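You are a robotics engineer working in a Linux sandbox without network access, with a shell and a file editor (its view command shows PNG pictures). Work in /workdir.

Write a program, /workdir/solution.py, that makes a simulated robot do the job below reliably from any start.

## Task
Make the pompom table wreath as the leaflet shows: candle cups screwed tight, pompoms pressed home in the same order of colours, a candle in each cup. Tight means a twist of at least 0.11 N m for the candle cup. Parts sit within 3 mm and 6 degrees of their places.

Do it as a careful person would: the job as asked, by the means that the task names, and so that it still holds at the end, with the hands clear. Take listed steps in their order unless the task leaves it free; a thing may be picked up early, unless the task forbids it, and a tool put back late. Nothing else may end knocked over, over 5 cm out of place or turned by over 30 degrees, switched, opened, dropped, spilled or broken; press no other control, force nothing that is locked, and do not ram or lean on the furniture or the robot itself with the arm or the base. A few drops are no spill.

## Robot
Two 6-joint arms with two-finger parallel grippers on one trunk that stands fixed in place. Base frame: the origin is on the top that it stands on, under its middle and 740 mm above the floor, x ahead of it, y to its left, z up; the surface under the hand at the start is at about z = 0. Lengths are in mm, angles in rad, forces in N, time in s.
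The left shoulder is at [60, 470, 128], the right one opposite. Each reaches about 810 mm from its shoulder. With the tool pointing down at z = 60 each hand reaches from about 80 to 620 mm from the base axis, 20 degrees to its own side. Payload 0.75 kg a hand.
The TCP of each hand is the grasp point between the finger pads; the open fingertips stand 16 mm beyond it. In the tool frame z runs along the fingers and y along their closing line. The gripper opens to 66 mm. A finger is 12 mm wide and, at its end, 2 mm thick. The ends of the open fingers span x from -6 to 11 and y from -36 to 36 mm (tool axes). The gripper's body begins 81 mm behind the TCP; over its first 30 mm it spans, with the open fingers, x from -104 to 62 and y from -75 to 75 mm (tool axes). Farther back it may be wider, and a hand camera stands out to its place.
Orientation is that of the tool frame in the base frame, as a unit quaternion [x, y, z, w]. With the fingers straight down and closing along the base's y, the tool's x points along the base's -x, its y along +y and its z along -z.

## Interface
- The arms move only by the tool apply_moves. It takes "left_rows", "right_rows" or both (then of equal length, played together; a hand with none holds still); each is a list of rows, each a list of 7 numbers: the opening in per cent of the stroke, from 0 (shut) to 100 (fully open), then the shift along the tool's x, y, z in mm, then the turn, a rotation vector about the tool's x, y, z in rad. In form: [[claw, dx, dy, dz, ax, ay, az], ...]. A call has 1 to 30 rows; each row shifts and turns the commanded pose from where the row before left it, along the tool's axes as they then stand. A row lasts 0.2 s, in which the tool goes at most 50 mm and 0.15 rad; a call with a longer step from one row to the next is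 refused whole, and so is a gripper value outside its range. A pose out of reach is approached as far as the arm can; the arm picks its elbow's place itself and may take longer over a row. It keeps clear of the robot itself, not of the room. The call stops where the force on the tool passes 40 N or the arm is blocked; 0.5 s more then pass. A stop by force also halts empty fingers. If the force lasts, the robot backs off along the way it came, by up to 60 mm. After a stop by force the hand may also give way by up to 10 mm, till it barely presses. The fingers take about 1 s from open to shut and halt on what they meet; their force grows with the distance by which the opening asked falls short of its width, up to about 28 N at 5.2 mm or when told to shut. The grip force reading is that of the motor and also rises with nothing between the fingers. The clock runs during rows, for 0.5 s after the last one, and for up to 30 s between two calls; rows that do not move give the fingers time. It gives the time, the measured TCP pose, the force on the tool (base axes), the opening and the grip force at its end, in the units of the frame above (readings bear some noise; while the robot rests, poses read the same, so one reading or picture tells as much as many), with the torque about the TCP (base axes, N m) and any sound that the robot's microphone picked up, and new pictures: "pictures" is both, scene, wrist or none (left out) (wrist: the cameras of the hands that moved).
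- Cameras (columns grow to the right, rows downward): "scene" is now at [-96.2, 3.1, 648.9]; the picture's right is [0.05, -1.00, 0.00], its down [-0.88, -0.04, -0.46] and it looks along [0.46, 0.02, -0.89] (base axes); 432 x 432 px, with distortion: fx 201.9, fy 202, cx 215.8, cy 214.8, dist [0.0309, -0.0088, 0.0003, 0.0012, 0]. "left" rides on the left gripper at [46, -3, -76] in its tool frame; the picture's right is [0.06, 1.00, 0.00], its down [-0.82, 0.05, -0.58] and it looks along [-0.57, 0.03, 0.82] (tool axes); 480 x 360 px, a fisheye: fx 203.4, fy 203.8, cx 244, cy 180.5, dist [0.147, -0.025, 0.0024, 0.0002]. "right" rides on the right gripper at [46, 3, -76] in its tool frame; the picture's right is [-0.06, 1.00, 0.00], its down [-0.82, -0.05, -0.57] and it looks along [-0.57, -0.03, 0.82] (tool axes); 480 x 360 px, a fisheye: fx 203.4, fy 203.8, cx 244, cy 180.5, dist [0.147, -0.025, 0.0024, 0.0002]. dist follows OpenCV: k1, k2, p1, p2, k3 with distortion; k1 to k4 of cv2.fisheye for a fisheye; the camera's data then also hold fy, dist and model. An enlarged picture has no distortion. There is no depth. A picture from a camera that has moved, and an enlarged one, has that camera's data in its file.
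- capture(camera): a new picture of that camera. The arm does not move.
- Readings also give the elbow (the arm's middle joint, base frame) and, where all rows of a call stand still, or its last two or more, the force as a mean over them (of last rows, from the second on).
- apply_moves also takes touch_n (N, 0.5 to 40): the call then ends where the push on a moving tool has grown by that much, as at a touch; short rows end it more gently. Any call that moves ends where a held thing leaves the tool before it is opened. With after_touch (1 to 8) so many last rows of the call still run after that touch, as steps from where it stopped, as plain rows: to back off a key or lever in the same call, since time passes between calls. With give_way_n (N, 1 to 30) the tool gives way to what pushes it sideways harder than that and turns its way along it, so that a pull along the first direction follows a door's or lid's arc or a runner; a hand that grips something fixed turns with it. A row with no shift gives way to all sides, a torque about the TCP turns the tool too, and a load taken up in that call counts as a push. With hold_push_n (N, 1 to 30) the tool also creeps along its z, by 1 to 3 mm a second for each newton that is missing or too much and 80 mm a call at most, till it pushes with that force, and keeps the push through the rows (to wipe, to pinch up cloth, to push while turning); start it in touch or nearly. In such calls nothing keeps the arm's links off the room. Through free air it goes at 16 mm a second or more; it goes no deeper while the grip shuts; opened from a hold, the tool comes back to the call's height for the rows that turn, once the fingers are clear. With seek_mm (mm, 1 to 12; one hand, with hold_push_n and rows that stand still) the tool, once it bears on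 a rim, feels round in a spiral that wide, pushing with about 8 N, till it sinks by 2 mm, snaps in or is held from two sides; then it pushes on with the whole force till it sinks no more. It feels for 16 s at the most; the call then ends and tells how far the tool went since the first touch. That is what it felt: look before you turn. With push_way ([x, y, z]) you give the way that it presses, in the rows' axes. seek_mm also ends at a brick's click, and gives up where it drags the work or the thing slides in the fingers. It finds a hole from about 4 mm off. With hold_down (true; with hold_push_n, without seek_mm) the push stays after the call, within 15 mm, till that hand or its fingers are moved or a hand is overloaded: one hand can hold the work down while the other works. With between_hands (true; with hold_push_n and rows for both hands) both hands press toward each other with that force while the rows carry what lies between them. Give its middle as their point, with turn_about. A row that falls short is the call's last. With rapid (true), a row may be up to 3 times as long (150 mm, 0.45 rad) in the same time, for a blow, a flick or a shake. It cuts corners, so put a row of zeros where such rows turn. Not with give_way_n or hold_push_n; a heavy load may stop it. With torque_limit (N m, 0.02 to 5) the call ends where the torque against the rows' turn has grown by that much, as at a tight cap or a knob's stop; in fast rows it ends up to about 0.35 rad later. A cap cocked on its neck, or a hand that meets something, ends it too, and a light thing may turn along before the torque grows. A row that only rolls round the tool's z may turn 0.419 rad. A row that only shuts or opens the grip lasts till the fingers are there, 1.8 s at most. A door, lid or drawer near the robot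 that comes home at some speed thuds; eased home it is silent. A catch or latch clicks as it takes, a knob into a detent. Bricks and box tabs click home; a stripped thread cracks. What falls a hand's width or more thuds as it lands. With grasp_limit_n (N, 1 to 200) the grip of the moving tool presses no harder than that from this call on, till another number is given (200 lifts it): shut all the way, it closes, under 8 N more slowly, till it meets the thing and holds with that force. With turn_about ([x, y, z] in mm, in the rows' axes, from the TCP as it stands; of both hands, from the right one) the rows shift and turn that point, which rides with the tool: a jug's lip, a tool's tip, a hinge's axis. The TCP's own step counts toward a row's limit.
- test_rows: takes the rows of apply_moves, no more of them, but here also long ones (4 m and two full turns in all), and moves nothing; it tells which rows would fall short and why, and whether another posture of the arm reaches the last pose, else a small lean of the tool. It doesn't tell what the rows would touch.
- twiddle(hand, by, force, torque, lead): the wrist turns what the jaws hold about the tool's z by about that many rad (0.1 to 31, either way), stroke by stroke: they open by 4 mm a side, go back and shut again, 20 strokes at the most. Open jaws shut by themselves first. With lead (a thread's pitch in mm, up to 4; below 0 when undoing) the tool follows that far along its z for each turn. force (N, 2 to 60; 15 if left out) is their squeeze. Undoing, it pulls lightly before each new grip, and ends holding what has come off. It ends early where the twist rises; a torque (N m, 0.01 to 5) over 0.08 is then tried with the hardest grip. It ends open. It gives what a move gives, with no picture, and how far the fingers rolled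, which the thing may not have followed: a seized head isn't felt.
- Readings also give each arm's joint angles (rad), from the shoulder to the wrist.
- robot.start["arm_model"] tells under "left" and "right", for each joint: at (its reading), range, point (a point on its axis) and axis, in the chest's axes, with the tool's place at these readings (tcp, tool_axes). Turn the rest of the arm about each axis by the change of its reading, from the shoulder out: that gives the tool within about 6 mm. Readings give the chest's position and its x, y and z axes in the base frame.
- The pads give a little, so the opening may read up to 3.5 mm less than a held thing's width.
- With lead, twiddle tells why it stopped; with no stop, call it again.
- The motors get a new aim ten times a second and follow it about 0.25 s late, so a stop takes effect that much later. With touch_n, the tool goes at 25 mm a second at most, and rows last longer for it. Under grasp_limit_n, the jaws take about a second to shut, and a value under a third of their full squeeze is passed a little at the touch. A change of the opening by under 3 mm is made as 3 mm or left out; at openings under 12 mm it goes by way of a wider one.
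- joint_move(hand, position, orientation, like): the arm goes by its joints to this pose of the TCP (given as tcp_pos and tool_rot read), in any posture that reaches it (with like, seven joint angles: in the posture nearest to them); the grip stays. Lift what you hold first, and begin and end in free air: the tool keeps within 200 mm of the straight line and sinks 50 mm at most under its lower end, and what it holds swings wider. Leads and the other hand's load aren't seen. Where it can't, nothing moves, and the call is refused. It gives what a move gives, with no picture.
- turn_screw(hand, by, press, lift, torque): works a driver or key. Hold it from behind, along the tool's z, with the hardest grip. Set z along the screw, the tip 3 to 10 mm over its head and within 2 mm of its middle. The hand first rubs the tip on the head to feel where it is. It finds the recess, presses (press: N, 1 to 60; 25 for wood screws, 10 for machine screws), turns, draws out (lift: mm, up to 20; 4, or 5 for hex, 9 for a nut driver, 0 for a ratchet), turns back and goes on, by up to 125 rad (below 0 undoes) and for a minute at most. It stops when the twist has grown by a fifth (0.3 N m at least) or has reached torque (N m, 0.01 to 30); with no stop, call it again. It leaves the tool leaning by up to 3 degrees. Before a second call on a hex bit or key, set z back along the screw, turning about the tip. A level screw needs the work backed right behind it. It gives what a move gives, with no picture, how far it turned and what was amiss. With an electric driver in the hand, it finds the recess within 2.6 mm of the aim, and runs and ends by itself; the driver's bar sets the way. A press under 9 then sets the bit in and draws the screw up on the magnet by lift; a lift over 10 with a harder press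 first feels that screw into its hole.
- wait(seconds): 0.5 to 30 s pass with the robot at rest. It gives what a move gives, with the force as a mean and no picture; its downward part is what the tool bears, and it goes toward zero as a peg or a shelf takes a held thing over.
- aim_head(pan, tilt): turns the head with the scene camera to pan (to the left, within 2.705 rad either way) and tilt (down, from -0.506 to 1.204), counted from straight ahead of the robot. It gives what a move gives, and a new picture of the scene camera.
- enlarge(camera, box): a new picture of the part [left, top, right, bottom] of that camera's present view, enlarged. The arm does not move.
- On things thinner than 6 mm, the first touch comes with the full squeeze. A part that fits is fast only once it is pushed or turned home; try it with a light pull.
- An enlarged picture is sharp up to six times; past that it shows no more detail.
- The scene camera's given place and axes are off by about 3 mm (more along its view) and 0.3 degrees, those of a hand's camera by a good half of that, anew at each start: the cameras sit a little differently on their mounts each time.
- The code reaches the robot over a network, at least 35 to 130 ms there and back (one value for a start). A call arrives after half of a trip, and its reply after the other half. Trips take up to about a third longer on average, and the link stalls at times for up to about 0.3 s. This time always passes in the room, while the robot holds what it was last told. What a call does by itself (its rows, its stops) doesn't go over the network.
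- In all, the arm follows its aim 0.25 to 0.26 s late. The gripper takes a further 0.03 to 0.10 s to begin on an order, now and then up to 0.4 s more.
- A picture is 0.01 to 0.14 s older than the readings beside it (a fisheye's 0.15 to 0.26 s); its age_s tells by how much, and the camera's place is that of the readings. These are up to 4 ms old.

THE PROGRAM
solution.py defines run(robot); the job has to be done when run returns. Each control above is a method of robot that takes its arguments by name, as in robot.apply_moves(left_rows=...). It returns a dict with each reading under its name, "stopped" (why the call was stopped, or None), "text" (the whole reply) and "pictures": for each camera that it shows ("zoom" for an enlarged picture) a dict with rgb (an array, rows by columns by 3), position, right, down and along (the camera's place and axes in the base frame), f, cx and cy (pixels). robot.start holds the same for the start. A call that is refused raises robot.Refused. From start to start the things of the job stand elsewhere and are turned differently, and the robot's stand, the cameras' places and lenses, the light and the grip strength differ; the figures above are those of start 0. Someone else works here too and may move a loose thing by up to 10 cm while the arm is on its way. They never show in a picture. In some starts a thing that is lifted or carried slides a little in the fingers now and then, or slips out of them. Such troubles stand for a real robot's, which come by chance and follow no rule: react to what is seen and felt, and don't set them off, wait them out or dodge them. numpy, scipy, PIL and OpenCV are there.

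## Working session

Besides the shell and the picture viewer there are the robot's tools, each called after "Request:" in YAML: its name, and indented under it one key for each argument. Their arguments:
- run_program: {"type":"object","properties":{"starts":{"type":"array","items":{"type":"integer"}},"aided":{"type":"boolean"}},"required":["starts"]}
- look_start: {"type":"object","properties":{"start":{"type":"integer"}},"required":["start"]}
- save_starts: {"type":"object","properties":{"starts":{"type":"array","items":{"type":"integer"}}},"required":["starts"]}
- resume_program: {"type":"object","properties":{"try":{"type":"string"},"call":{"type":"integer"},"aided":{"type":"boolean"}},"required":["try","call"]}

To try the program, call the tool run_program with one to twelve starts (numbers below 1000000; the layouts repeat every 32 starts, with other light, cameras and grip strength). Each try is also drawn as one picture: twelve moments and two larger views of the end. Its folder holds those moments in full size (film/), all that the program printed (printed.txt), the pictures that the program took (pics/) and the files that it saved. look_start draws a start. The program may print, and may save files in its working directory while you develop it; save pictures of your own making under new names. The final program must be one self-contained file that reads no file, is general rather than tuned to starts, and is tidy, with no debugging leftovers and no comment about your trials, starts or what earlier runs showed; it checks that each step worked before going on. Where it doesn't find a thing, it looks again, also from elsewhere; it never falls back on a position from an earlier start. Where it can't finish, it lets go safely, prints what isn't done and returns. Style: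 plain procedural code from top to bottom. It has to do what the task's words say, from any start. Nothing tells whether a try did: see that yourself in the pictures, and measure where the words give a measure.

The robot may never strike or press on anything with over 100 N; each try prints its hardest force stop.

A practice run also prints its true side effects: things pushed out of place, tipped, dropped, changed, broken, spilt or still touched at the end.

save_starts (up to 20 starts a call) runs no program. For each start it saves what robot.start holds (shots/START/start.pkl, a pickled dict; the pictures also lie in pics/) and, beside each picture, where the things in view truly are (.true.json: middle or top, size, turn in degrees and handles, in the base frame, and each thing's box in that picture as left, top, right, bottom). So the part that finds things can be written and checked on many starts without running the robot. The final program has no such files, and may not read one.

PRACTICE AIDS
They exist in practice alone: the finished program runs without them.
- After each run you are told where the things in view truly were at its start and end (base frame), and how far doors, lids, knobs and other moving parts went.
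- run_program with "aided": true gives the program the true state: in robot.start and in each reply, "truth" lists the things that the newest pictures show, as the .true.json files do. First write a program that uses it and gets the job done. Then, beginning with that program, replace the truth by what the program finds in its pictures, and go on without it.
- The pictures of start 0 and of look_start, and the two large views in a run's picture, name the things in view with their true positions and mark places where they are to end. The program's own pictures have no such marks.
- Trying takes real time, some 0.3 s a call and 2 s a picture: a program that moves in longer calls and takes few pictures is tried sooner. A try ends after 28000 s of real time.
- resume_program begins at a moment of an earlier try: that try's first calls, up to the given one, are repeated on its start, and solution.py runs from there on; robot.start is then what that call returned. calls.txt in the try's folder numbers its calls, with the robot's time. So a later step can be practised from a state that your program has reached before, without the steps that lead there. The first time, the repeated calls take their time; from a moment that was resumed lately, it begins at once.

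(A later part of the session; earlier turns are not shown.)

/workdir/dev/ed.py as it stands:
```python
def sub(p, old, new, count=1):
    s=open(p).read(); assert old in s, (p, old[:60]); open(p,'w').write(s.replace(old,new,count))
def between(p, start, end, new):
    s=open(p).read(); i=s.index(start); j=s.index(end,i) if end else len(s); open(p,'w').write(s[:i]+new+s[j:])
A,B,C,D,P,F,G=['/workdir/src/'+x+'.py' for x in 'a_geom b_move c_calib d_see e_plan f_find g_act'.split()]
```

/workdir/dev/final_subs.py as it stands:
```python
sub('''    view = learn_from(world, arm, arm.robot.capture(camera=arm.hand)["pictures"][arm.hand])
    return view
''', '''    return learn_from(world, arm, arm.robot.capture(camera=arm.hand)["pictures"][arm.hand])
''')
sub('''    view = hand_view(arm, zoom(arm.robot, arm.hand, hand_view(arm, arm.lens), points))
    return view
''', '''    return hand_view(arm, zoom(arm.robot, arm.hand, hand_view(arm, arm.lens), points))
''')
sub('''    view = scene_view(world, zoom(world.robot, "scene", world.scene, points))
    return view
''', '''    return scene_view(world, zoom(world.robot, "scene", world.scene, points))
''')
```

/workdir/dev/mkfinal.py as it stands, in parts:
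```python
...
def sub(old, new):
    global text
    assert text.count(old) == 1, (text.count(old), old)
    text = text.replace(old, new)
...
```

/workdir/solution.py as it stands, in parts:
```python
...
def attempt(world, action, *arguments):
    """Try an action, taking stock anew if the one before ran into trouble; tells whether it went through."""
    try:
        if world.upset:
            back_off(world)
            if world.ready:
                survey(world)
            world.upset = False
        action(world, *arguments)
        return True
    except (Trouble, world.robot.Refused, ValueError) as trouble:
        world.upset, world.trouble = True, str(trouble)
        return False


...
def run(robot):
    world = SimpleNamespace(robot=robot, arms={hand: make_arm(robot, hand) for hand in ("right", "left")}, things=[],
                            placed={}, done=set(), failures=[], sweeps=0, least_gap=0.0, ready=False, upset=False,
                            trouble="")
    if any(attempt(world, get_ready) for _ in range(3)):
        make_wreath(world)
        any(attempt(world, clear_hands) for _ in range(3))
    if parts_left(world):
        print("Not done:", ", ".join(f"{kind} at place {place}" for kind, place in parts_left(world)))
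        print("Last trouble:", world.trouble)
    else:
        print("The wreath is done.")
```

Request:
run_program:
  starts: [1000,1001,1002,1003,1004,1005,1006,1007,1008,1009,1010,1011]
  aided: false

```text
start 1000: the program ran to its end; ended at 1618 s after 1013 calls; force stops 0; side effects: none; picture: runs/023_start1000/film.png
truly, at the start (base frame, mm): battery candle middle [294.0, 385.0, 72.0], turned -90.0 degrees; battery candle middle [394.0, 385.0, 72.0], turned -90.0 degrees; battery candle middle [294.0, -345.0, 72.0], turned -90.0 degrees; battery candle middle [394.0, -345.0, 72.0], turned -90.0 degrees; candle cup middle [353.0, 457.0, 25.0], turned 172.0 degrees; candle cup middle [504.0, 225.0, 25.0], turned -90.0 degrees; candle cup middle [504.0, -185.0, 25.0], turned -90.0 degrees; candle cup middle [561.0, -229.0, 25.0], turned 51.0 degrees; wreath pompom middle [358.0, 332.0, 35.0], turned 132.0 degrees; wreath pompom middle [403.0, -406.0, 31.0], turned 51.0 degrees; wreath pompom middle [269.0, 225.0, 42.0], turned -90.0 degrees; wreath pompom middle [344.0, -185.0, 42.0], turned -90.0 degrees; wreath pompom middle [407.0, 189.0, 31.0], turned 158.0 degrees; wreath pompom middle [444.0, -338.0, 27.0], turned -60.0 degrees; wreath pompom middle [232.0, 444.0, 31.0], turned 39.0 degrees; wreath pompom middle [269.0, -185.0, 42.0], turned -90.0 degrees
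truly, at the end (base frame, mm): battery candle middle [461.0, 101.0, 105.0], turned -127.0 degrees; battery candle middle [294.0, 102.0, 105.0], turned -137.0 degrees; battery candle middle [292.0, -65.0, 105.0], turned -51.0 degrees; battery candle middle [459.0, -67.0, 105.0], turned -75.0 degrees; candle cup middle [459.0, -66.0, 47.0], turned -15.0 degrees; candle cup middle [461.0, 100.0, 47.0], turned -93.0 degrees; candle cup middle [292.0, -65.0, 47.0], turned -59.0 degrees; candle cup middle [294.0, 102.0, 47.0], turned -32.0 degrees; wreath pompom middle [268.0, 64.0, 46.0], turned 63.0 degrees; wreath pompom middle [485.0, -28.0, 46.0], turned 174.0 degrees; wreath pompom middle [423.0, 126.0, 46.0], turned -100.0 degrees; wreath pompom middle [330.0, -91.0, 46.0], turned -108.0 degrees; wreath pompom middle [378.0, 136.0, 46.0], turned -137.0 degrees; wreath pompom middle [258.0, 19.0, 46.0], turned 37.0 degrees; wreath pompom middle [494.0, 17.0, 46.0], turned 95.0 degrees; wreath pompom middle [375.0, -100.0, 46.0], turned -100.0 degrees
The wreath is done.

start 1001: the program ran to its end; ended at 1422 s after 902 calls; force stops 0; side effects: none; picture: runs/023_start1001/film.png
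truly, at the start (base frame, mm): battery candle middle [294.0, 385.0, 72.0], turned -90.0 degrees; battery candle middle [394.0, 385.0, 72.0], turned -90.0 degrees; battery candle middle [294.0, -345.0, 72.0], turned -90.0 degrees; battery candle middle [394.0, -345.0, 72.0], turned -90.0 degrees; candle cup middle [464.0, 432.0, 25.0], turned 93.0 degrees; candle cup middle [518.0, 209.0, 25.0], turned 37.0 degrees; candle cup middle [492.0, -160.0, 25.0], turned 142.0 degrees; candle cup middle [540.0, -239.0, 25.0], turned -5.0 degrees; wreath pompom middle [219.0, 434.0, 30.0], turned -105.0 degrees; wreath pompom middle [226.0, -386.0, 31.0], turned -177.0 degrees; wreath pompom middle [269.0, 225.0, 42.0], turned -90.0 degrees; wreath pompom middle [344.0, -185.0, 42.0], turned -90.0 degrees; wreath pompom middle [419.0, 225.0, 42.0], turned -90.0 degrees; wreath pompom middle [461.0, -208.0, 34.0], turned 54.0 degrees; wreath pompom middle [271.0, 328.0, 39.0], turned -82.0 degrees; wreath pompom middle [269.0, -185.0, 42.0], turned -90.0 degrees
truly, at the end (base frame, mm): battery candle middle [465.0, 103.0, 105.0], turned -128.0 degrees; battery candle middle [299.0, 106.0, 105.0], turned -137.0 degrees; battery candle middle [462.0, -65.0, 105.0], turned 3.0 degrees; battery candle middle [295.0, -61.0, 105.0], turned -53.0 degrees; candle cup middle [299.0, 106.0, 47.0], turned 40.0 degrees; candle cup middle [465.0, 102.0, 47.0], turned 35.0 degrees; candle cup middle [462.0, -64.0, 47.0], turned 134.0 degrees; candle cup middle [295.0, -61.0, 47.0], turned -4.0 degrees; wreath pompom middle [428.0, 129.0, 46.0], turned 168.0 degrees; wreath pompom middle [488.0, -27.0, 46.0], turned 146.0 degrees; wreath pompom middle [272.0, 68.0, 46.0], turned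 168.0 degrees; wreath pompom middle [333.0, -87.0, 46.0], turned -88.0 degrees; wreath pompom middle [383.0, 139.0, 46.0], turned -106.0 degrees; wreath pompom middle [262.0, 23.0, 46.0], turned -152.0 degrees; wreath pompom middle [498.0, 18.0, 46.0], turned 152.0 degrees; wreath pompom middle [378.0, -97.0, 46.0], turned -91.0 degrees
The wreath is done.

start 1002: the program ran to its end; ended at 1791 s after 1100 calls; force stops 0; side effects: none; picture: runs/023_start1002/film.png
truly, at the start (base frame, mm): battery candle middle [294.0, 385.0, 72.0], turned -90.0 degrees; battery candle middle [394.0, 385.0, 72.0], turned -90.0 degrees; battery candle middle [294.0, -345.0, 72.0], turned -90.0 degrees; battery candle middle [394.0, -345.0, 72.0], turned -90.0 degrees; candle cup middle [532.0, 317.0, 25.0], turned 123.0 degrees; candle cup middle [504.0, 225.0, 25.0], turned -90.0 degrees; candle cup middle [481.0, -157.0, 25.0], turned 14.0 degrees; candle cup middle [551.0, -295.0, 25.0], turned 47.0 degrees; wreath pompom middle [348.0, 460.0, 31.0], turned 152.0 degrees; wreath pompom middle [324.0, -527.0, 22.0], turned 68.0 degrees; wreath pompom middle [60.0, 175.0, 18.0], turned -105.0 degrees; wreath pompom middle [344.0, -185.0, 42.0], turned -90.0 degrees; wreath pompom middle [419.0, 225.0, 42.0], turned -90.0 degrees; wreath pompom middle [303.0, -402.0, 31.0], turned 15.0 degrees; wreath pompom middle [429.0, 347.0, 30.0], turned 68.0 degrees; wreath pompom middle [164.0, -164.0, 18.0], turned 177.0 degrees
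truly, at the end (base frame, mm): battery candle middle [468.0, 105.0, 105.0], turned -60.0 degrees; battery candle middle [301.0, 107.0, 105.0], turned -143.0 degrees; battery candle middle [299.0, -60.0, 105.0], turned -46.0 degrees; battery candle middle [466.0, -62.0, 105.0], turned -82.0 degrees; candle cup middle [301.0, 106.0, 47.0], turned -117.0 degrees; candle cup middle [468.0, 105.0, 47.0], turned -98.0 degrees; candle cup middle [466.0, -62.0, 47.0], turned 13.0 degrees; candle cup middle [300.0, -61.0, 47.0], turned 84.0 degrees; wreath pompom middle [275.0, 68.0, 46.0], turned 98.0 degrees; wreath pompom middle [492.0, -24.0, 46.0], turned -162.0 degrees; wreath pompom middle [430.0, 131.0, 46.0], turned 85.0 degrees; wreath pompom middle [338.0, -86.0, 46.0], turned -82.0 degrees; wreath pompom middle [385.0, 140.0, 46.0], turned -25.0 degrees; wreath pompom middle [502.0, 21.0, 46.0], turned -173.0 degrees; wreath pompom middle [266.0, 23.0, 46.0], turned 30.0 degrees; wreath pompom middle [383.0, -96.0, 46.0], turned -19.0 degrees
The wreath is done.

start 1003: the program ran to its end; ended at 1506 s after 902 calls; force stops 0; side effects: none; picture: runs/023_start1003/film.png
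truly, at the start (base frame, mm): battery candle middle [294.0, 385.0, 72.0], turned -90.0 degrees; battery candle middle [394.0, 385.0, 72.0], turned -90.0 degrees; battery candle middle [294.0, -345.0, 72.0], turned -90.0 degrees; battery candle middle [394.0, -345.0, 72.0], turned -90.0 degrees; candle cup middle [539.0, 393.0, 25.0], turned 131.0 degrees; candle cup middle [496.0, 234.0, 25.0], turned -135.0 degrees; candle cup middle [504.0, -185.0, 25.0], turned -90.0 degrees; candle cup middle [513.0, -245.0, 25.0], turned -90.0 degrees; wreath pompom middle [236.0, 428.0, 31.0], turned -82.0 degrees; wreath pompom middle [239.0, -408.0, 31.0], turned 154.0 degrees; wreath pompom middle [269.0, 225.0, 42.0], turned -91.0 degrees; wreath pompom middle [344.0, -185.0, 42.0], turned -90.0 degrees; wreath pompom middle [419.0, 225.0, 42.0], turned -90.0 degrees; wreath pompom middle [237.0, -304.0, 31.0], turned 136.0 degrees; wreath pompom middle [399.0, 523.0, 22.0], turned 120.0 degrees; wreath pompom middle [269.0, -185.0, 42.0], turned -90.0 degrees
truly, at the end (base frame, mm): battery candle middle [464.0, 103.0, 105.0], turned -114.0 degrees; battery candle middle [297.0, 102.0, 105.0], turned -129.0 degrees; battery candle middle [297.0, -65.0, 105.0], turned -53.0 degrees; battery candle middle [464.0, -64.0, 105.0], turned -90.0 degrees; candle cup middle [297.0, 102.0, 47.0], turned -106.0 degrees; candle cup middle [464.0, 103.0, 47.0], turned -135.0 degrees; candle cup middle [298.0, -65.0, 47.0], turned -72.0 degrees; candle cup middle [464.0, -64.0, 47.0], turned -20.0 degrees; wreath pompom middle [490.0, -25.0, 46.0], turned 172.0 degrees; wreath pompom middle [336.0, -90.0, 46.0], turned -60.0 degrees; wreath pompom middle [425.0, 129.0, 46.0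], turned -114.0 degrees; wreath pompom middle [271.0, 64.0, 46.0], turned -84.0 degrees; wreath pompom middle [380.0, 137.0, 46.0], turned -103.0 degrees; wreath pompom middle [499.0, 20.0, 46.0], turned -162.0 degrees; wreath pompom middle [263.0, 19.0, 46.0], turned -114.0 degrees; wreath pompom middle [381.0, -99.0, 46.0], turned 168.0 degrees
The wreath is done.

start 1004: the program ran to its end; ended at 1914 s after 1126 calls; force stops 0; side effects: none; picture: runs/023_start1004/film.png
truly, at the start (base frame, mm): battery candle middle [294.0, 435.0, 72.0], turned -90.0 degrees; battery candle middle [394.0, 435.0, 72.0], turned -90.0 degrees; battery candle middle [294.0, -295.0, 72.0], turned -90.0 degrees; battery candle middle [394.0, -295.0, 72.0], turned -90.0 degrees; candle cup middle [364.0, 506.0, 25.0], turned -172.0 degrees; candle cup middle [504.0, 275.0, 25.0], turned -90.0 degrees; candle cup middle [496.0, -120.0, 25.0], turned -180.0 degrees; candle cup middle [516.0, -272.0, 25.0], turned 130.0 degrees; wreath pompom middle [456.0, 434.0, 30.0], turned 102.0 degrees; wreath pompom middle [344.0, -359.0, 30.0], turned -145.0 degrees; wreath pompom middle [228.0, 286.0, 30.0], turned -121.0 degrees; wreath pompom middle [344.0, -135.0, 42.0], turned -90.0 degrees; wreath pompom middle [419.0, 275.0, 42.0], turned -90.0 degrees; wreath pompom middle [456.0, -341.0, 30.0], turned 62.0 degrees; wreath pompom middle [232.0, 415.0, 30.0], turned -62.0 degrees; wreath pompom middle [269.0, -135.0, 42.0], turned -90.0 degrees
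truly, at the end (base frame, mm): battery candle middle [464.0, 120.0, 105.0], turned -68.0 degrees; battery candle middle [300.0, 150.0, 105.0], turned -143.0 degrees; battery candle middle [434.0, -45.0, 105.0], turned -7.0 degrees; battery candle middle [270.0, -14.0, 105.0], turned -56.0 degrees; candle cup middle [300.0, 150.0, 47.0], turned 156.0 degrees; candle cup middle [464.0, 120.0, 47.0], turned -94.0 degrees; candle cup middle [434.0, -44.0, 47.0], turned -171.0 degrees; candle cup middle [270.0, -14.0, 47.0], turned -178.0 degrees; wreath pompom middle [431.0, 152.0, 46.0], turned 58.0 degrees; wreath pompom middle [466.0, -11.0, 46.0], turned -152.0 degrees; wreath pompom middle [268.0, 117.0, 46.0], turned 51.0 degrees; wreath pompom middle [303.0, -46.0, 46.0], turned -97.0 degrees; wreath pompom middle [389.0, 169.0, 46.0], turned -17.0 degrees; wreath pompom middle [251.0, 75.0, 46.0], turned -126.0 degrees; wreath pompom middle [483.0, 32.0, 46.0], turned 1.0 degrees; wreath pompom middle [345.0, -63.0, 46.0], turned -64.0 degrees
The wreath is done.

start 1005: the program ran to its end; ended at 1423 s after 914 calls; force stops 0; side effects: none; picture: runs/023_start1005/film.png
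truly, at the start (base frame, mm): battery candle middle [294.0, 335.0, 72.0], turned -90.0 degrees; battery candle middle [394.0, 335.0, 72.0], turned -90.0 degrees; battery candle middle [294.0, -395.0, 72.0], turned -90.0 degrees; battery candle middle [394.0, -395.0, 72.0], turned -90.0 degrees; candle cup middle [449.0, 382.0, 25.0], turned -56.0 degrees; candle cup middle [474.0, 167.0, 25.0], turned 82.0 degrees; candle cup middle [479.0, -242.0, 25.0], turned 101.0 degrees; candle cup middle [518.0, -405.0, 25.0], turned 112.0 degrees; wreath pompom middle [221.0, 348.0, 31.0], turned 151.0 degrees; wreath pompom middle [269.0, -310.0, 42.0], turned -90.0 degrees; wreath pompom middle [211.0, 154.0, 31.0], turned -104.0 degrees; wreath pompom middle [344.0, -235.0, 42.0], turned -90.0 degrees; wreath pompom middle [419.0, 175.0, 42.0], turned -90.0 degrees; wreath pompom middle [419.0, -310.0, 42.0], turned -90.0 degrees; wreath pompom middle [450.0, 309.0, 31.0], turned 92.0 degrees; wreath pompom middle [225.0, -229.0, 30.0], turned 9.0 degrees
truly, at the end (base frame, mm): battery candle middle [464.0, 53.0, 105.0], turned -48.0 degrees; battery candle middle [297.0, 55.0, 105.0], turned -129.0 degrees; battery candle middle [296.0, -112.0, 105.0], turned -43.0 degrees; battery candle middle [463.0, -115.0, 105.0], turned -61.0 degrees; candle cup middle [464.0, 52.0, 47.0], turned -114.0 degrees; candle cup middle [298.0, 54.0, 47.0], turned 39.0 degrees; candle cup middle [462.0, -115.0, 47.0], turned 116.0 degrees; candle cup middle [296.0, -113.0, 47.0], turned 158.0 degrees; wreath pompom middle [426.0, 78.0, 46.0], turned 136.0 degrees; wreath pompom middle [488.0, -77.0, 46.0], turned -33.0 degrees; wreath pompom middle [271.0, 16.0, 46.0], turned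 64.0 degrees; wreath pompom middle [334.0, -139.0, 46.0], turned -97.0 degrees; wreath pompom middle [381.0, 88.0, 46.0], turned -21.0 degrees; wreath pompom middle [379.0, -148.0, 46.0], turned -30.0 degrees; wreath pompom middle [262.0, -29.0, 46.0], turned 177.0 degrees; wreath pompom middle [498.0, -31.0, 46.0], turned -154.0 degrees
The wreath is done.

start 1006: the program ran to its end; ended at 1366 s after 836 calls; force stops 0; side effects: none; picture: runs/023_start1006/film.png
truly, at the start (base frame, mm): battery candle middle [294.0, 385.0, 72.0], turned -90.0 degrees; battery candle middle [394.0, 385.0, 72.0], turned -90.0 degrees; battery candle middle [294.0, -345.0, 72.0], turned -90.0 degrees; battery candle middle [394.0, -345.0, 72.0], turned -90.0 degrees; candle cup middle [471.0, 381.0, 25.0], turned 129.0 degrees; candle cup middle [504.0, 225.0, 25.0], turned -90.0 degrees; candle cup middle [475.0, -188.0, 25.0], turned 69.0 degrees; candle cup middle [520.0, -301.0, 25.0], turned -27.0 degrees; wreath pompom middle [226.0, 357.0, 31.0], turned -11.0 degrees; wreath pompom middle [368.0, -518.0, 18.0], turned 49.0 degrees; wreath pompom middle [206.0, 204.0, 31.0], turned -119.0 degrees; wreath pompom middle [344.0, -185.0, 42.0], turned -90.0 degrees; wreath pompom middle [460.0, 229.0, 33.0], turned -3.0 degrees; wreath pompom middle [459.0, -342.0, 31.0], turned 37.0 degrees; wreath pompom middle [490.0, 284.0, 31.0], turned -74.0 degrees; wreath pompom middle [233.0, -193.0, 30.0], turned -95.0 degrees
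truly, at the end (base frame, mm): battery candle middle [463.0, 101.0, 105.0], turned -128.0 degrees; battery candle middle [296.0, 104.0, 105.0], turned -137.0 degrees; battery candle middle [294.0, -64.0, 105.0], turned -53.0 degrees; battery candle middle [460.0, -66.0, 105.0], turned -89.0 degrees; candle cup middle [463.0, 101.0, 47.0], turned 116.0 degrees; candle cup middle [296.0, 103.0, 47.0], turned -121.0 degrees; candle cup middle [461.0, -66.0, 47.0], turned 84.0 degrees; candle cup middle [294.0, -64.0, 47.0], turned 10.0 degrees; wreath pompom middle [270.0, 65.0, 46.0], turned 169.0 degrees; wreath pompom middle [487.0, -28.0, 46.0], turned 66.0 degrees; wreath pompom middle [425.0, 127.0, 46.0], turned -165.0 degrees; wreath pompom middle [332.0, -90.0, 46.0], turned -114.0 degrees; wreath pompom middle [496.0, 17.0, 46.0], turned 121.0 degrees; wreath pompom middle [377.0, -99.0, 46.0], turned -73.0 degrees; wreath pompom middle [380.0, 137.0, 46.0], turned 130.0 degrees; wreath pompom middle [260.0, 20.0, 46.0], turned -111.0 degrees
The wreath is done.

start 1007: the program ran to its end; ended at 1483 s after 880 calls; force stops 0; side effects: none; picture: runs/023_start1007/film.png
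truly, at the start (base frame, mm): battery candle middle [294.0, 435.0, 72.0], turned -90.0 degrees; battery candle middle [394.0, 435.0, 72.0], turned -90.0 degrees; battery candle middle [294.0, -295.0, 72.0], turned -90.0 degrees; battery candle middle [394.0, -295.0, 72.0], turned -90.0 degrees; candle cup middle [221.0, 470.0, 25.0], turned -113.0 degrees; candle cup middle [504.0, 275.0, 25.0], turned -90.0 degrees; candle cup middle [509.0, -117.0, 25.0], turned 8.0 degrees; candle cup middle [513.0, -256.0, 25.0], turned 89.0 degrees; wreath pompom middle [297.0, 502.0, 30.0], turned 77.0 degrees; wreath pompom middle [309.0, -351.0, 30.0], turned -136.0 degrees; wreath pompom middle [269.0, 275.0, 42.0], turned -90.0 degrees; wreath pompom middle [344.0, -135.0, 42.0], turned -90.0 degrees; wreath pompom middle [419.0, 275.0, 42.0], turned -90.0 degrees; wreath pompom middle [464.0, -383.0, 19.0], turned -32.0 degrees; wreath pompom middle [498.0, 365.0, 30.0], turned 10.0 degrees; wreath pompom middle [269.0, -135.0, 42.0], turned -90.0 degrees
truly, at the end (base frame, mm): battery candle middle [466.0, 118.0, 105.0], turned -103.0 degrees; battery candle middle [303.0, 153.0, 105.0], turned -135.0 degrees; battery candle middle [269.0, -11.0, 105.0], turned -63.0 degrees; battery candle middle [432.0, -46.0, 105.0], turned -85.0 degrees; candle cup middle [432.0, -46.0, 47.0], turned -150.0 degrees; candle cup middle [467.0, 118.0, 47.0], turned -102.0 degrees; candle cup middle [269.0, -11.0, 47.0], turned 27.0 degrees; candle cup middle [303.0, 152.0, 47.0], turned 146.0 degrees; wreath pompom middle [270.0, 120.0, 46.0], turned 60.0 degrees; wreath pompom middle [465.0, -13.0, 46.0], turned -134.0 degrees; wreath pompom middle [435.0, 151.0, 46.0],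 turned -104.0 degrees; wreath pompom middle [301.0, -44.0, 46.0], turned -5.0 degrees; wreath pompom middle [392.0, 169.0, 46.0], turned -16.0 degrees; wreath pompom middle [252.0, 78.0, 46.0], turned -161.0 degrees; wreath pompom middle [483.0, 29.0, 46.0], turned 34.0 degrees; wreath pompom middle [343.0, -62.0, 46.0], turned -64.0 degrees
The wreath is done.

start 1008: the program ran to its end; ended at 1376 s after 842 calls; force stops 0; side effects: none; picture: runs/023_start1008/film.png
truly, at the start (base frame, mm): battery candle middle [294.0, 385.0, 72.0], turned -90.0 degrees; battery candle middle [394.0, 385.0, 72.0], turned -90.0 degrees; battery candle middle [294.0, -345.0, 72.0], turned -90.0 degrees; battery candle middle [394.0, -345.0, 72.0], turned -90.0 degrees; candle cup middle [488.0, 339.0, 25.0], turned -12.0 degrees; candle cup middle [485.0, 195.0, 25.0], turned -180.0 degrees; candle cup middle [484.0, -180.0, 25.0], turned 122.0 degrees; candle cup middle [540.0, -256.0, 25.0], turned 61.0 degrees; wreath pompom middle [221.0, 419.0, 30.0], turned 56.0 degrees; wreath pompom middle [269.0, -260.0, 42.0], turned -90.0 degrees; wreath pompom middle [246.0, 212.0, 42.0], turned 120.0 degrees; wreath pompom middle [344.0, -185.0, 42.0], turned -90.0 degrees; wreath pompom middle [419.0, 225.0, 42.0], turned -90.0 degrees; wreath pompom middle [330.0, -401.0, 30.0], turned 80.0 degrees; wreath pompom middle [308.0, 450.0, 30.0], turned -65.0 degrees; wreath pompom middle [214.0, -161.0, 30.0], turned 117.0 degrees
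truly, at the end (base frame, mm): battery candle middle [462.0, 107.0, 105.0], turned -55.0 degrees; battery candle middle [295.0, 103.0, 105.0], turned -136.0 degrees; battery candle middle [298.0, -64.0, 105.0], turned -52.0 degrees; battery candle middle [465.0, -60.0, 105.0], turned -82.0 degrees; candle cup middle [295.0, 103.0, 47.0], turned -57.0 degrees; candle cup middle [462.0, 107.0, 47.0], turned -173.0 degrees; candle cup middle [465.0, -60.0, 47.0], turned 139.0 degrees; candle cup middle [299.0, -64.0, 47.0], turned 98.0 degrees; wreath pompom middle [270.0, 64.0, 46.0], turned 27.0 degrees; wreath pompom middle [490.0, -21.0, 46.0], turned -26.0 degrees; wreath pompom middle [423.0, 132.0, 46.0], turned 126.0 degrees; wreath pompom middle [337.0, -89.0, 46.0], turned -69.0 degrees; wreath pompom middle [377.0, 139.0, 46.0], turned -10.0 degrees; wreath pompom middle [383.0, -96.0, 46.0], turned 143.0 degrees; wreath pompom middle [262.0, 19.0, 46.0], turned 34.0 degrees; wreath pompom middle [498.0, 24.0, 46.0], turned -30.0 degrees
The wreath is done.

start 1009: the program ran to its end; ended at 1379 s after 853 calls; force stops 0; side effects: none; picture: runs/023_start1009/film.png
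truly, at the start (base frame, mm): battery candle middle [294.0, 385.0, 72.0], turned -90.0 degrees; battery candle middle [394.0, 385.0, 72.0], turned -90.0 degrees; battery candle middle [294.0, -345.0, 72.0], turned -90.0 degrees; battery candle middle [394.0, -345.0, 72.0], turned -90.0 degrees; candle cup middle [495.0, 334.0, 25.0], turned -103.0 degrees; candle cup middle [492.0, 237.0, 25.0], turned 42.0 degrees; candle cup middle [504.0, -185.0, 25.0], turned -90.0 degrees; wreath pompom middle [527.0, 366.0, 31.0], turned -85.0 degrees; wreath pompom middle [320.0, -298.0, 35.0], turned 81.0 degrees; wreath pompom middle [159.0, 171.0, 22.0], turned 173.0 degrees; wreath pompom middle [344.0, -185.0, 42.0], turned -90.0 degrees; wreath pompom middle [419.0, 225.0, 42.0], turned -90.0 degrees; wreath pompom middle [505.0, -278.0, 31.0], turned -14.0 degrees; wreath pompom middle [446.0, 439.0, 31.0], turned 122.0 degrees; wreath pompom middle [269.0, -185.0, 42.0], turned -90.0 degrees; wreath pompom middle [266.0, -396.0, 30.0], turned 137.0 degrees
truly, at the end (base frame, mm): battery candle middle [463.0, 103.0, 105.0], turned -54.0 degrees; battery candle middle [295.0, 102.0, 105.0], turned -136.0 degrees; battery candle middle [296.0, -65.0, 105.0], turned -53.0 degrees; battery candle middle [463.0, -65.0, 105.0], turned -88.0 degrees; candle cup middle [296.0, 102.0, 47.0], turned -148.0 degrees; candle cup middle [463.0, 102.0, 47.0], turned 35.0 degrees; candle cup middle [296.0, -65.0, 47.0], turned -61.0 degrees; candle cup middle [463.0, -64.0, 47.0], turned 151.0 degrees; wreath pompom middle [270.0, 64.0, 46.0], turned 133.0 degrees; wreath pompom middle [489.0, -26.0, 46.0], turned -86.0 degrees; wreath pompom middle [424.0, 128.0, 46.0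], turned 68.0 degrees; wreath pompom middle [335.0, -90.0, 46.0], turned -69.0 degrees; wreath pompom middle [379.0, 137.0, 46.0], turned -12.0 degrees; wreath pompom middle [261.0, 18.0, 46.0], turned -179.0 degrees; wreath pompom middle [497.0, 19.0, 46.0], turned 39.0 degrees; wreath pompom middle [380.0, -99.0, 46.0], turned -100.0 degrees
The wreath is done.

start 1010: the program ran to its end; ended at 1284 s after 839 calls; force stops 0; side effects: none; picture: runs/023_start1010/film.png
truly, at the start (base frame, mm): battery candle middle [294.0, 385.0, 72.0], turned -90.0 degrees; battery candle middle [394.0, 385.0, 72.0], turned -90.0 degrees; battery candle middle [294.0, -345.0, 72.0], turned -90.0 degrees; battery candle middle [394.0, -345.0, 72.0], turned -90.0 degrees; candle cup middle [533.0, 298.0, 25.0], turned 93.0 degrees; candle cup middle [482.0, 226.0, 25.0], turned 123.0 degrees; candle cup middle [522.0, -190.0, 25.0], turned 103.0 degrees; candle cup middle [530.0, -367.0, 25.0], turned -126.0 degrees; wreath pompom middle [237.0, 380.0, 30.0], turned -86.0 degrees; wreath pompom middle [428.0, -391.0, 30.0], turned -53.0 degrees; wreath pompom middle [269.0, 225.0, 42.0], turned -90.0 degrees; wreath pompom middle [344.0, -185.0, 42.0], turned -90.0 degrees; wreath pompom middle [419.0, 225.0, 42.0], turned -90.0 degrees; wreath pompom middle [419.0, -260.0, 42.0], turned -90.0 degrees; wreath pompom middle [419.0, 300.0, 42.0], turned -90.0 degrees; wreath pompom middle [269.0, -185.0, 42.0], turned -90.0 degrees
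truly, at the end (base frame, mm): battery candle middle [466.0, 96.0, 105.0], turned -60.0 degrees; battery candle middle [299.0, 106.0, 105.0], turned -137.0 degrees; battery candle middle [289.0, -60.0, 105.0], turned -53.0 degrees; battery candle middle [455.0, -71.0, 105.0], turned -81.0 degrees; candle cup middle [299.0, 106.0, 47.0], turned -163.0 degrees; candle cup middle [466.0, 96.0, 47.0], turned 124.0 degrees; candle cup middle [455.0, -71.0, 47.0], turned 144.0 degrees; candle cup middle [289.0, -60.0, 47.0], turned -84.0 degrees; wreath pompom middle [272.0, 70.0, 46.0], turned 61.0 degrees; wreath pompom middle [483.0, -34.0, 46.0], turned 174.0 degrees; wreath pompom middle [429.0, 124.0, 46.0], turned -63.0 degrees; wreath pompom middle [325.0, -88.0, 46.0], turned -73.0 degrees; wreath pompom middle [385.0, 136.0, 46.0], turned -24.0 degrees; wreath pompom middle [260.0, 25.0, 46.0], turned 70.0 degrees; wreath pompom middle [495.0, 10.0, 46.0], turned 173.0 degrees; wreath pompom middle [370.0, -100.0, 46.0], turned -65.0 degrees
The wreath is done.

start 1011: the program ran to its end; ended at 1342 s after 828 calls; force stops 0; side effects: none; picture: runs/023_start1011/film.png
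truly, at the start (base frame, mm): battery candle middle [294.0, 385.0, 72.0], turned -90.0 degrees; battery candle middle [394.0, 385.0, 72.0], turned -90.0 degrees; battery candle middle [294.0, -345.0, 72.0], turned -90.0 degrees; battery candle middle [394.0, -345.0, 72.0], turned -90.0 degrees; candle cup middle [463.0, 447.0, 25.0], turned -134.0 degrees; candle cup middle [491.0, 240.0, 25.0], turned -104.0 degrees; candle cup middle [526.0, -158.0, 25.0], turned -91.0 degrees; candle cup middle [563.0, -267.0, 25.0], turned -1.0 degrees; wreath pompom middle [488.0, 319.0, 30.0], turned -13.0 degrees; wreath pompom middle [473.0, -328.0, 30.0], turned 49.0 degrees; wreath pompom middle [269.0, 225.0, 42.0], turned -90.0 degrees; wreath pompom middle [344.0, -185.0, 42.0], turned -90.0 degrees; wreath pompom middle [419.0, 225.0, 42.0], turned -90.0 degrees; wreath pompom middle [276.0, -409.0, 30.0], turned 132.0 degrees; wreath pompom middle [357.0, 487.0, 27.0], turned -162.0 degrees; wreath pompom middle [226.0, -176.0, 30.0], turned 24.0 degrees
truly, at the end (base frame, mm): battery candle middle [466.0, 102.0, 105.0], turned -136.0 degrees; battery candle middle [299.0, 104.0, 105.0], turned -144.0 degrees; battery candle middle [296.0, -63.0, 105.0], turned -54.0 degrees; battery candle middle [463.0, -66.0, 105.0], turned -95.0 degrees; candle cup middle [299.0, 104.0, 47.0], turned 57.0 degrees; candle cup middle [466.0, 101.0, 47.0], turned -101.0 degrees; candle cup middle [297.0, -63.0, 47.0], turned -70.0 degrees; candle cup middle [463.0, -65.0, 47.0], turned -9.0 degrees; wreath pompom middle [273.0, 67.0, 46.0], turned -175.0 degrees; wreath pompom middle [490.0, -28.0, 46.0], turned -141.0 degrees; wreath pompom middle [428.0, 128.0, 46.0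], turned -92.0 degrees; wreath pompom middle [334.0, -89.0, 46.0], turned -95.0 degrees; wreath pompom middle [383.0, 137.0, 46.0], turned -108.0 degrees; wreath pompom middle [263.0, 22.0, 46.0], turned -120.0 degrees; wreath pompom middle [499.0, 17.0, 46.0], turned 24.0 degrees; wreath pompom middle [379.0, -98.0, 46.0], turned -89.0 degrees
The wreath is done.
```

```bash
cd /workdir && ls runs/023_start1000 runs/023_start1000/film && head -c 600 runs/023_start1000/printed.txt && python -c "
from PIL import Image
print(Image.open('runs/023_start1000/film.png').size)"; grep -hv "apply_moves$\|wait$\|capture$\|enlarge$\|joint_move$" runs/023_start*/calls.txt | cut -c1-160 | sed 's/^[0-9]* [0-9.]* s //' | sort | uniq -c | sort -rn | head
```

```text
runs/023_start1000:
calls.txt
film
film.png
pics
printed.txt
solution.py

runs/023_start1000/film:
00_0s.png
01_50s.png
02_98s.png
03_162s.png
04_253s.png
05_387s.png
06_537s.png
07_705s.png
08_872s.png
09_1073s.png
10_1326s.png
11_1618s.png
The wreath is done.
(1280, 1000)
```

View /workdir/runs/023_start1004/film.png

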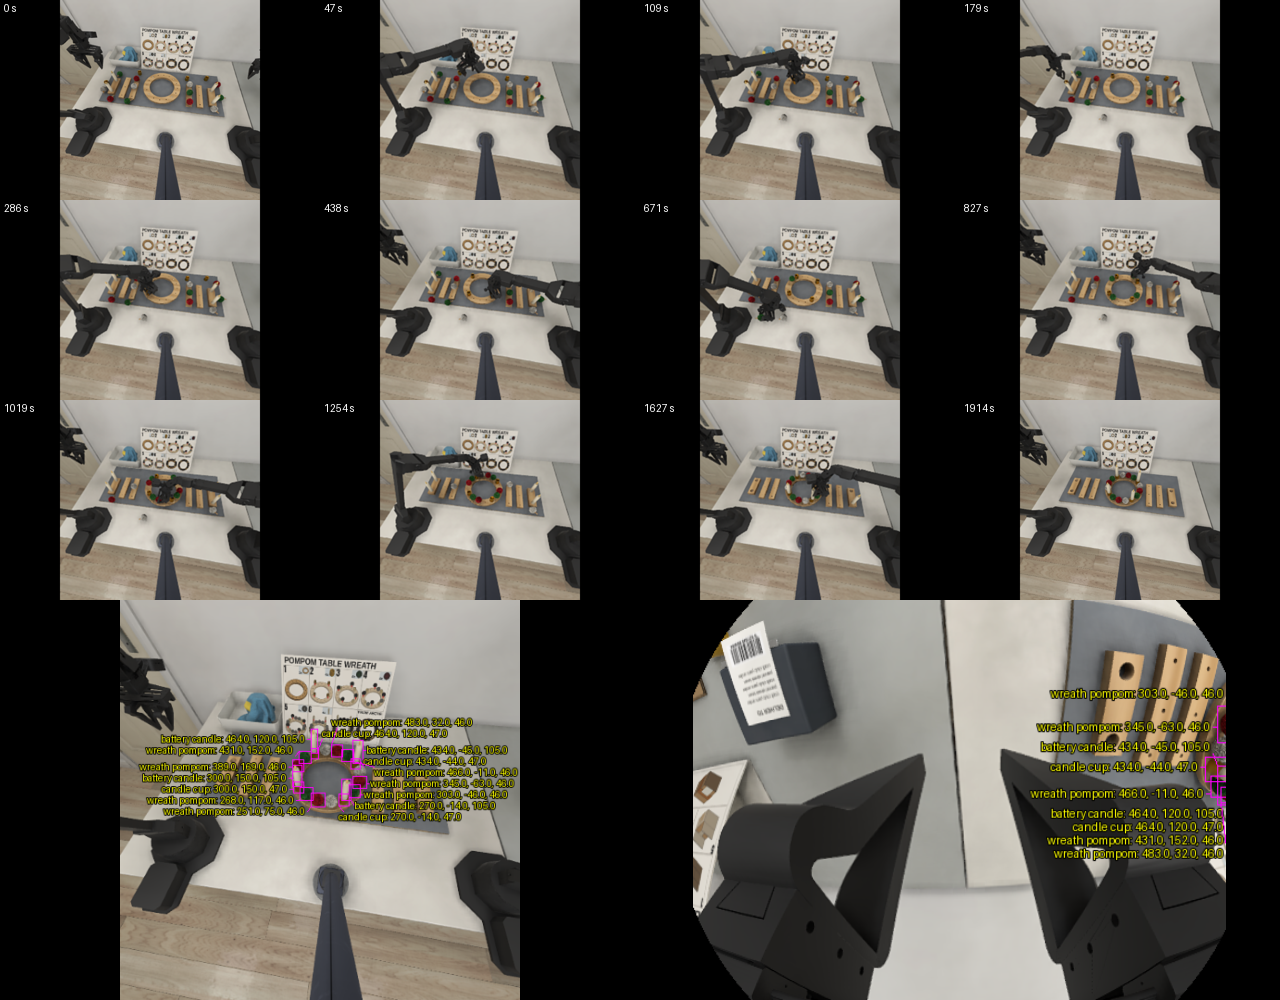

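```bash
cd /workdir && ls runs/023_start1004/pics | tail -12 | tr '\n' ' ' && cat > dev/ends.py <<'EOF'
import sys, glob
from PIL import Image, ImageDraw
runs = sorted(glob.glob(f'/workdir/runs/{sys.argv[1]}_start*'))[int(sys.argv[2]):int(sys.argv[3])]
S = 255
sheet = Image.new('RGB', (S * 6, S * ((len(runs) * 4 + 5) // 6))) if False else Image.new('RGB', (S * 4, S * len(runs)))
for i, d in enumerate(runs):
    pics = sorted(glob.glob(d + '/pics/*zoom*.png'), key=lambda p: int(p.split('/')[-1].split('_')[0]))[-4:]
    for j, p in enumerate(pics):
        im = Image.open(p).convert('RGB').resize((S, S), Image.LANCZOS)
        ImageDraw.Draw(im).text((2, 2), d.split('start')[-1] + ' ' + p.split('/')[-1][:4], fill=(255, 255, 0))
        sheet.paste(im, (j * S, i * S))
sheet.save('/workdir/v/ends.png')
EOF
python dev/ends.py 023 0 6
```

```text
961_left.json 961_left.png 970_zoom.json 970_zoom.png 973_left.json 973_left.png 985_left.json 985_left.png 993_zoom.json 993_zoom.png 996_left.json 996_left.png 
```

View /workdir/v/ends.png

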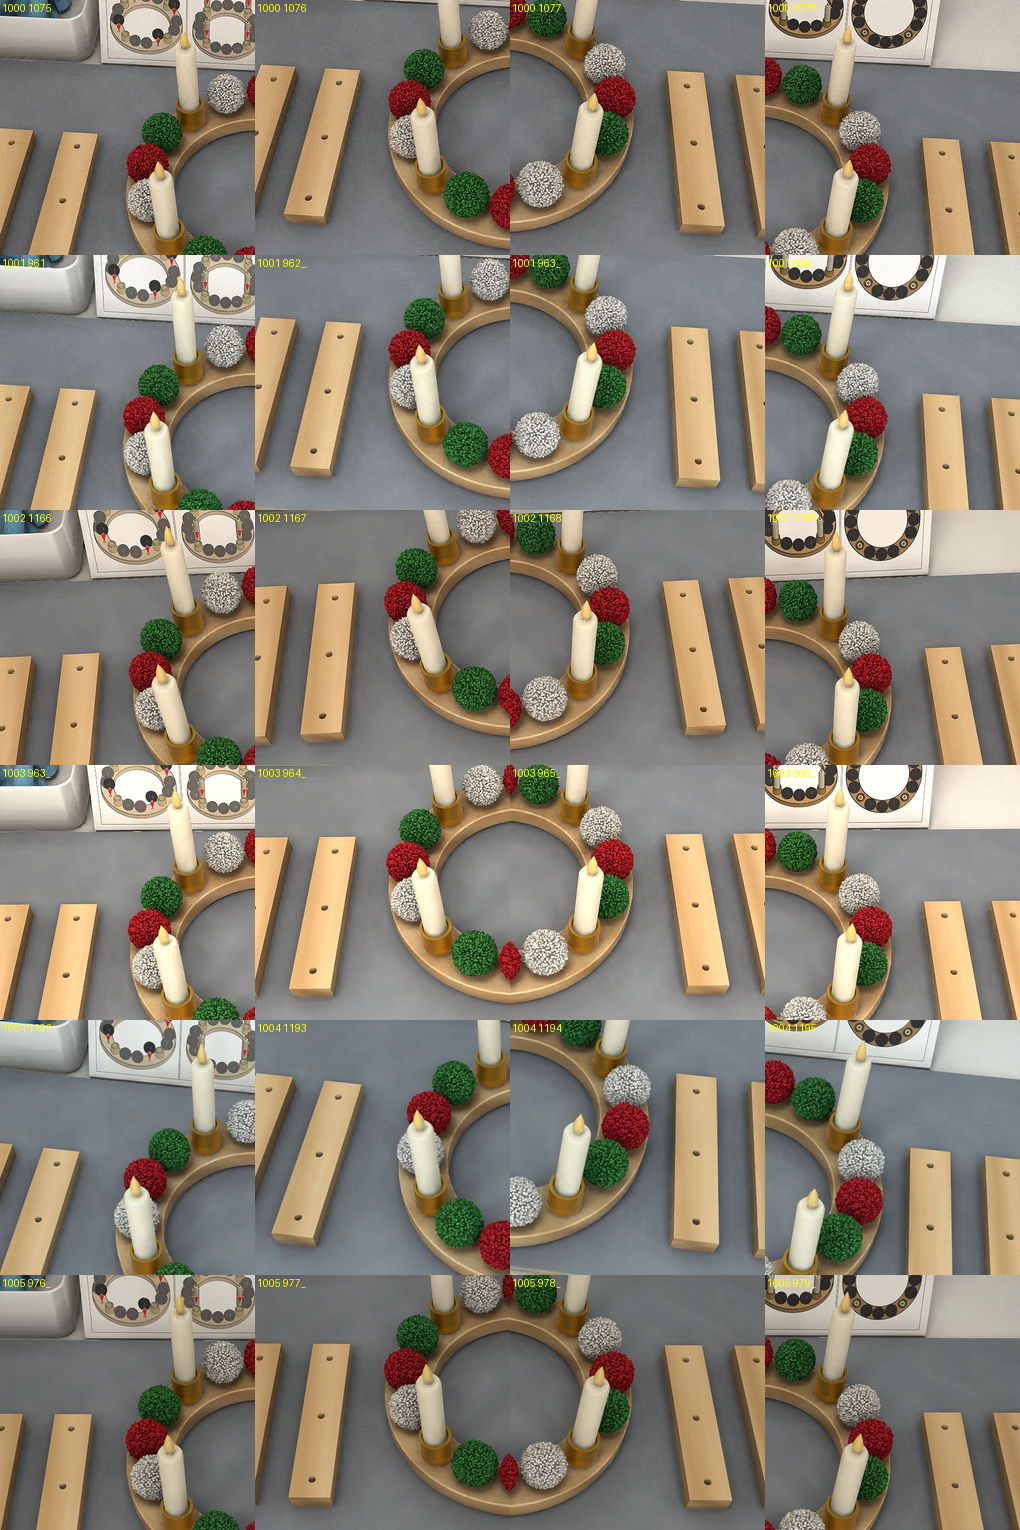

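```bash
cd /workdir && python dev/ends.py 023 6 12 && for d in runs/023_start*; do echo -n "$(basename $d) $(wc -l < $d/calls.txt) calls, surveys: "; python - $d <<'EOF'
import sys,re
names=[l.split()[3] if len(l.split())>3 else '' for l in open(sys.argv[1]+'/calls.txt')]
s=''.join('e' if n=='enlarge' else '.' for n in names)
print([m.start()+1 for m in re.finditer('e{10,}',s)][1:])
EOF
done
```

```text
023_start1000 1013 calls, surveys: [296, 615]
023_start1001 902 calls, surveys: [68, 498, 613]
023_start1002 1100 calls, surveys: [539, 880]
023_start1003 902 calls, surveys: [702]
023_start1004 1126 calls, surveys: [655, 689]
023_start1005 914 calls, surveys: [72]
023_start1006 836 calls, surveys: []
023_start1007 880 calls, surveys: []
023_start1008 842 calls, surveys: [581]
023_start1009 853 calls, surveys: [251, 694]
023_start1010 839 calls, surveys: [280, 325]
023_start1011 828 calls, surveys: [665]
```

View /workdir/v/ends.png

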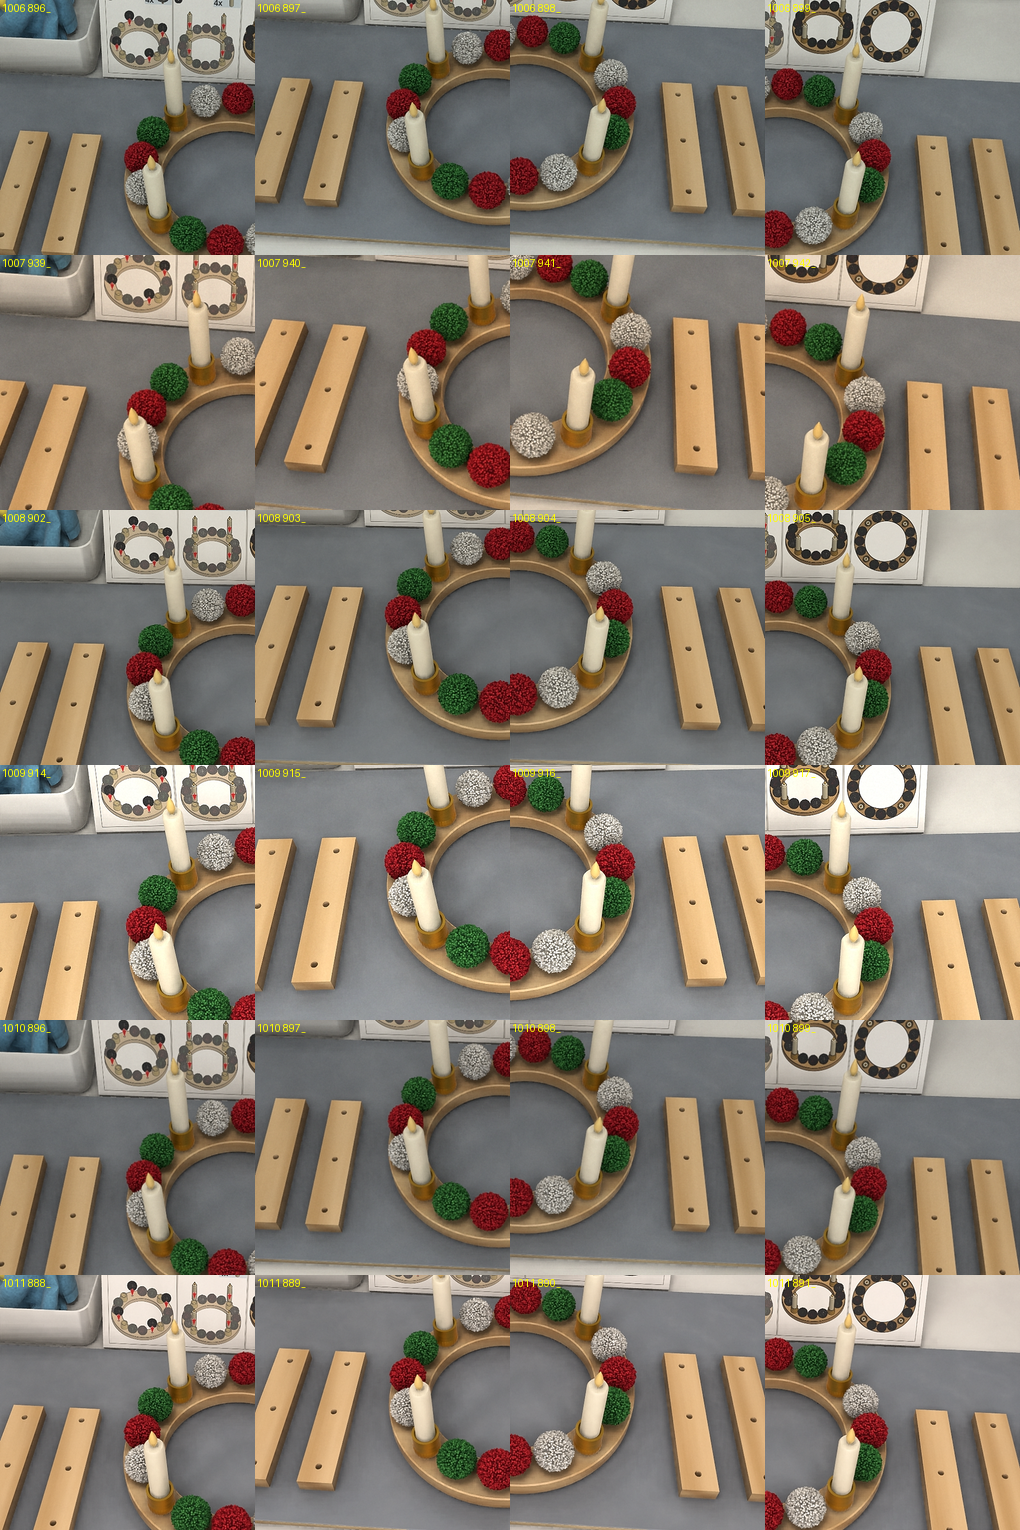

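```bash
cd /workdir && cat > /tmp/e6.py <<'EOF'
exec(open('dev/ed.py').read())
sub(G, '''        world.upset, world.trouble = True, str(trouble)
''', '''        print("Taking stock again:", trouble)
        world.upset = True
''')
sub(G, '''ready=False, upset=False,
                            trouble="")''', '''ready=False, upset=False)''')
sub(G, '''        print("Last trouble:", world.trouble)
''', '')
EOF
python /tmp/e6.py && python dev/mkfinal.py && cp solution.py final_v2.py && diff final_v1.py final_v2.py
```

```text
attrs never read set()
2073 lines; longer than 120: 0 max 120
2035c2035,2036
<         world.upset, world.trouble = True, str(trouble)
---
>         print("Taking stock again:", trouble)
>         world.upset = True
2064,2065c2065
<                             placed={}, done=set(), failures=[], sweeps=0, least_gap=0.0, ready=False, upset=False,
<                             trouble="")
---
>                             placed={}, done=set(), failures=[], sweeps=0, least_gap=0.0, ready=False, upset=False)
2071d2070
<         print("Last trouble:", world.trouble)
```

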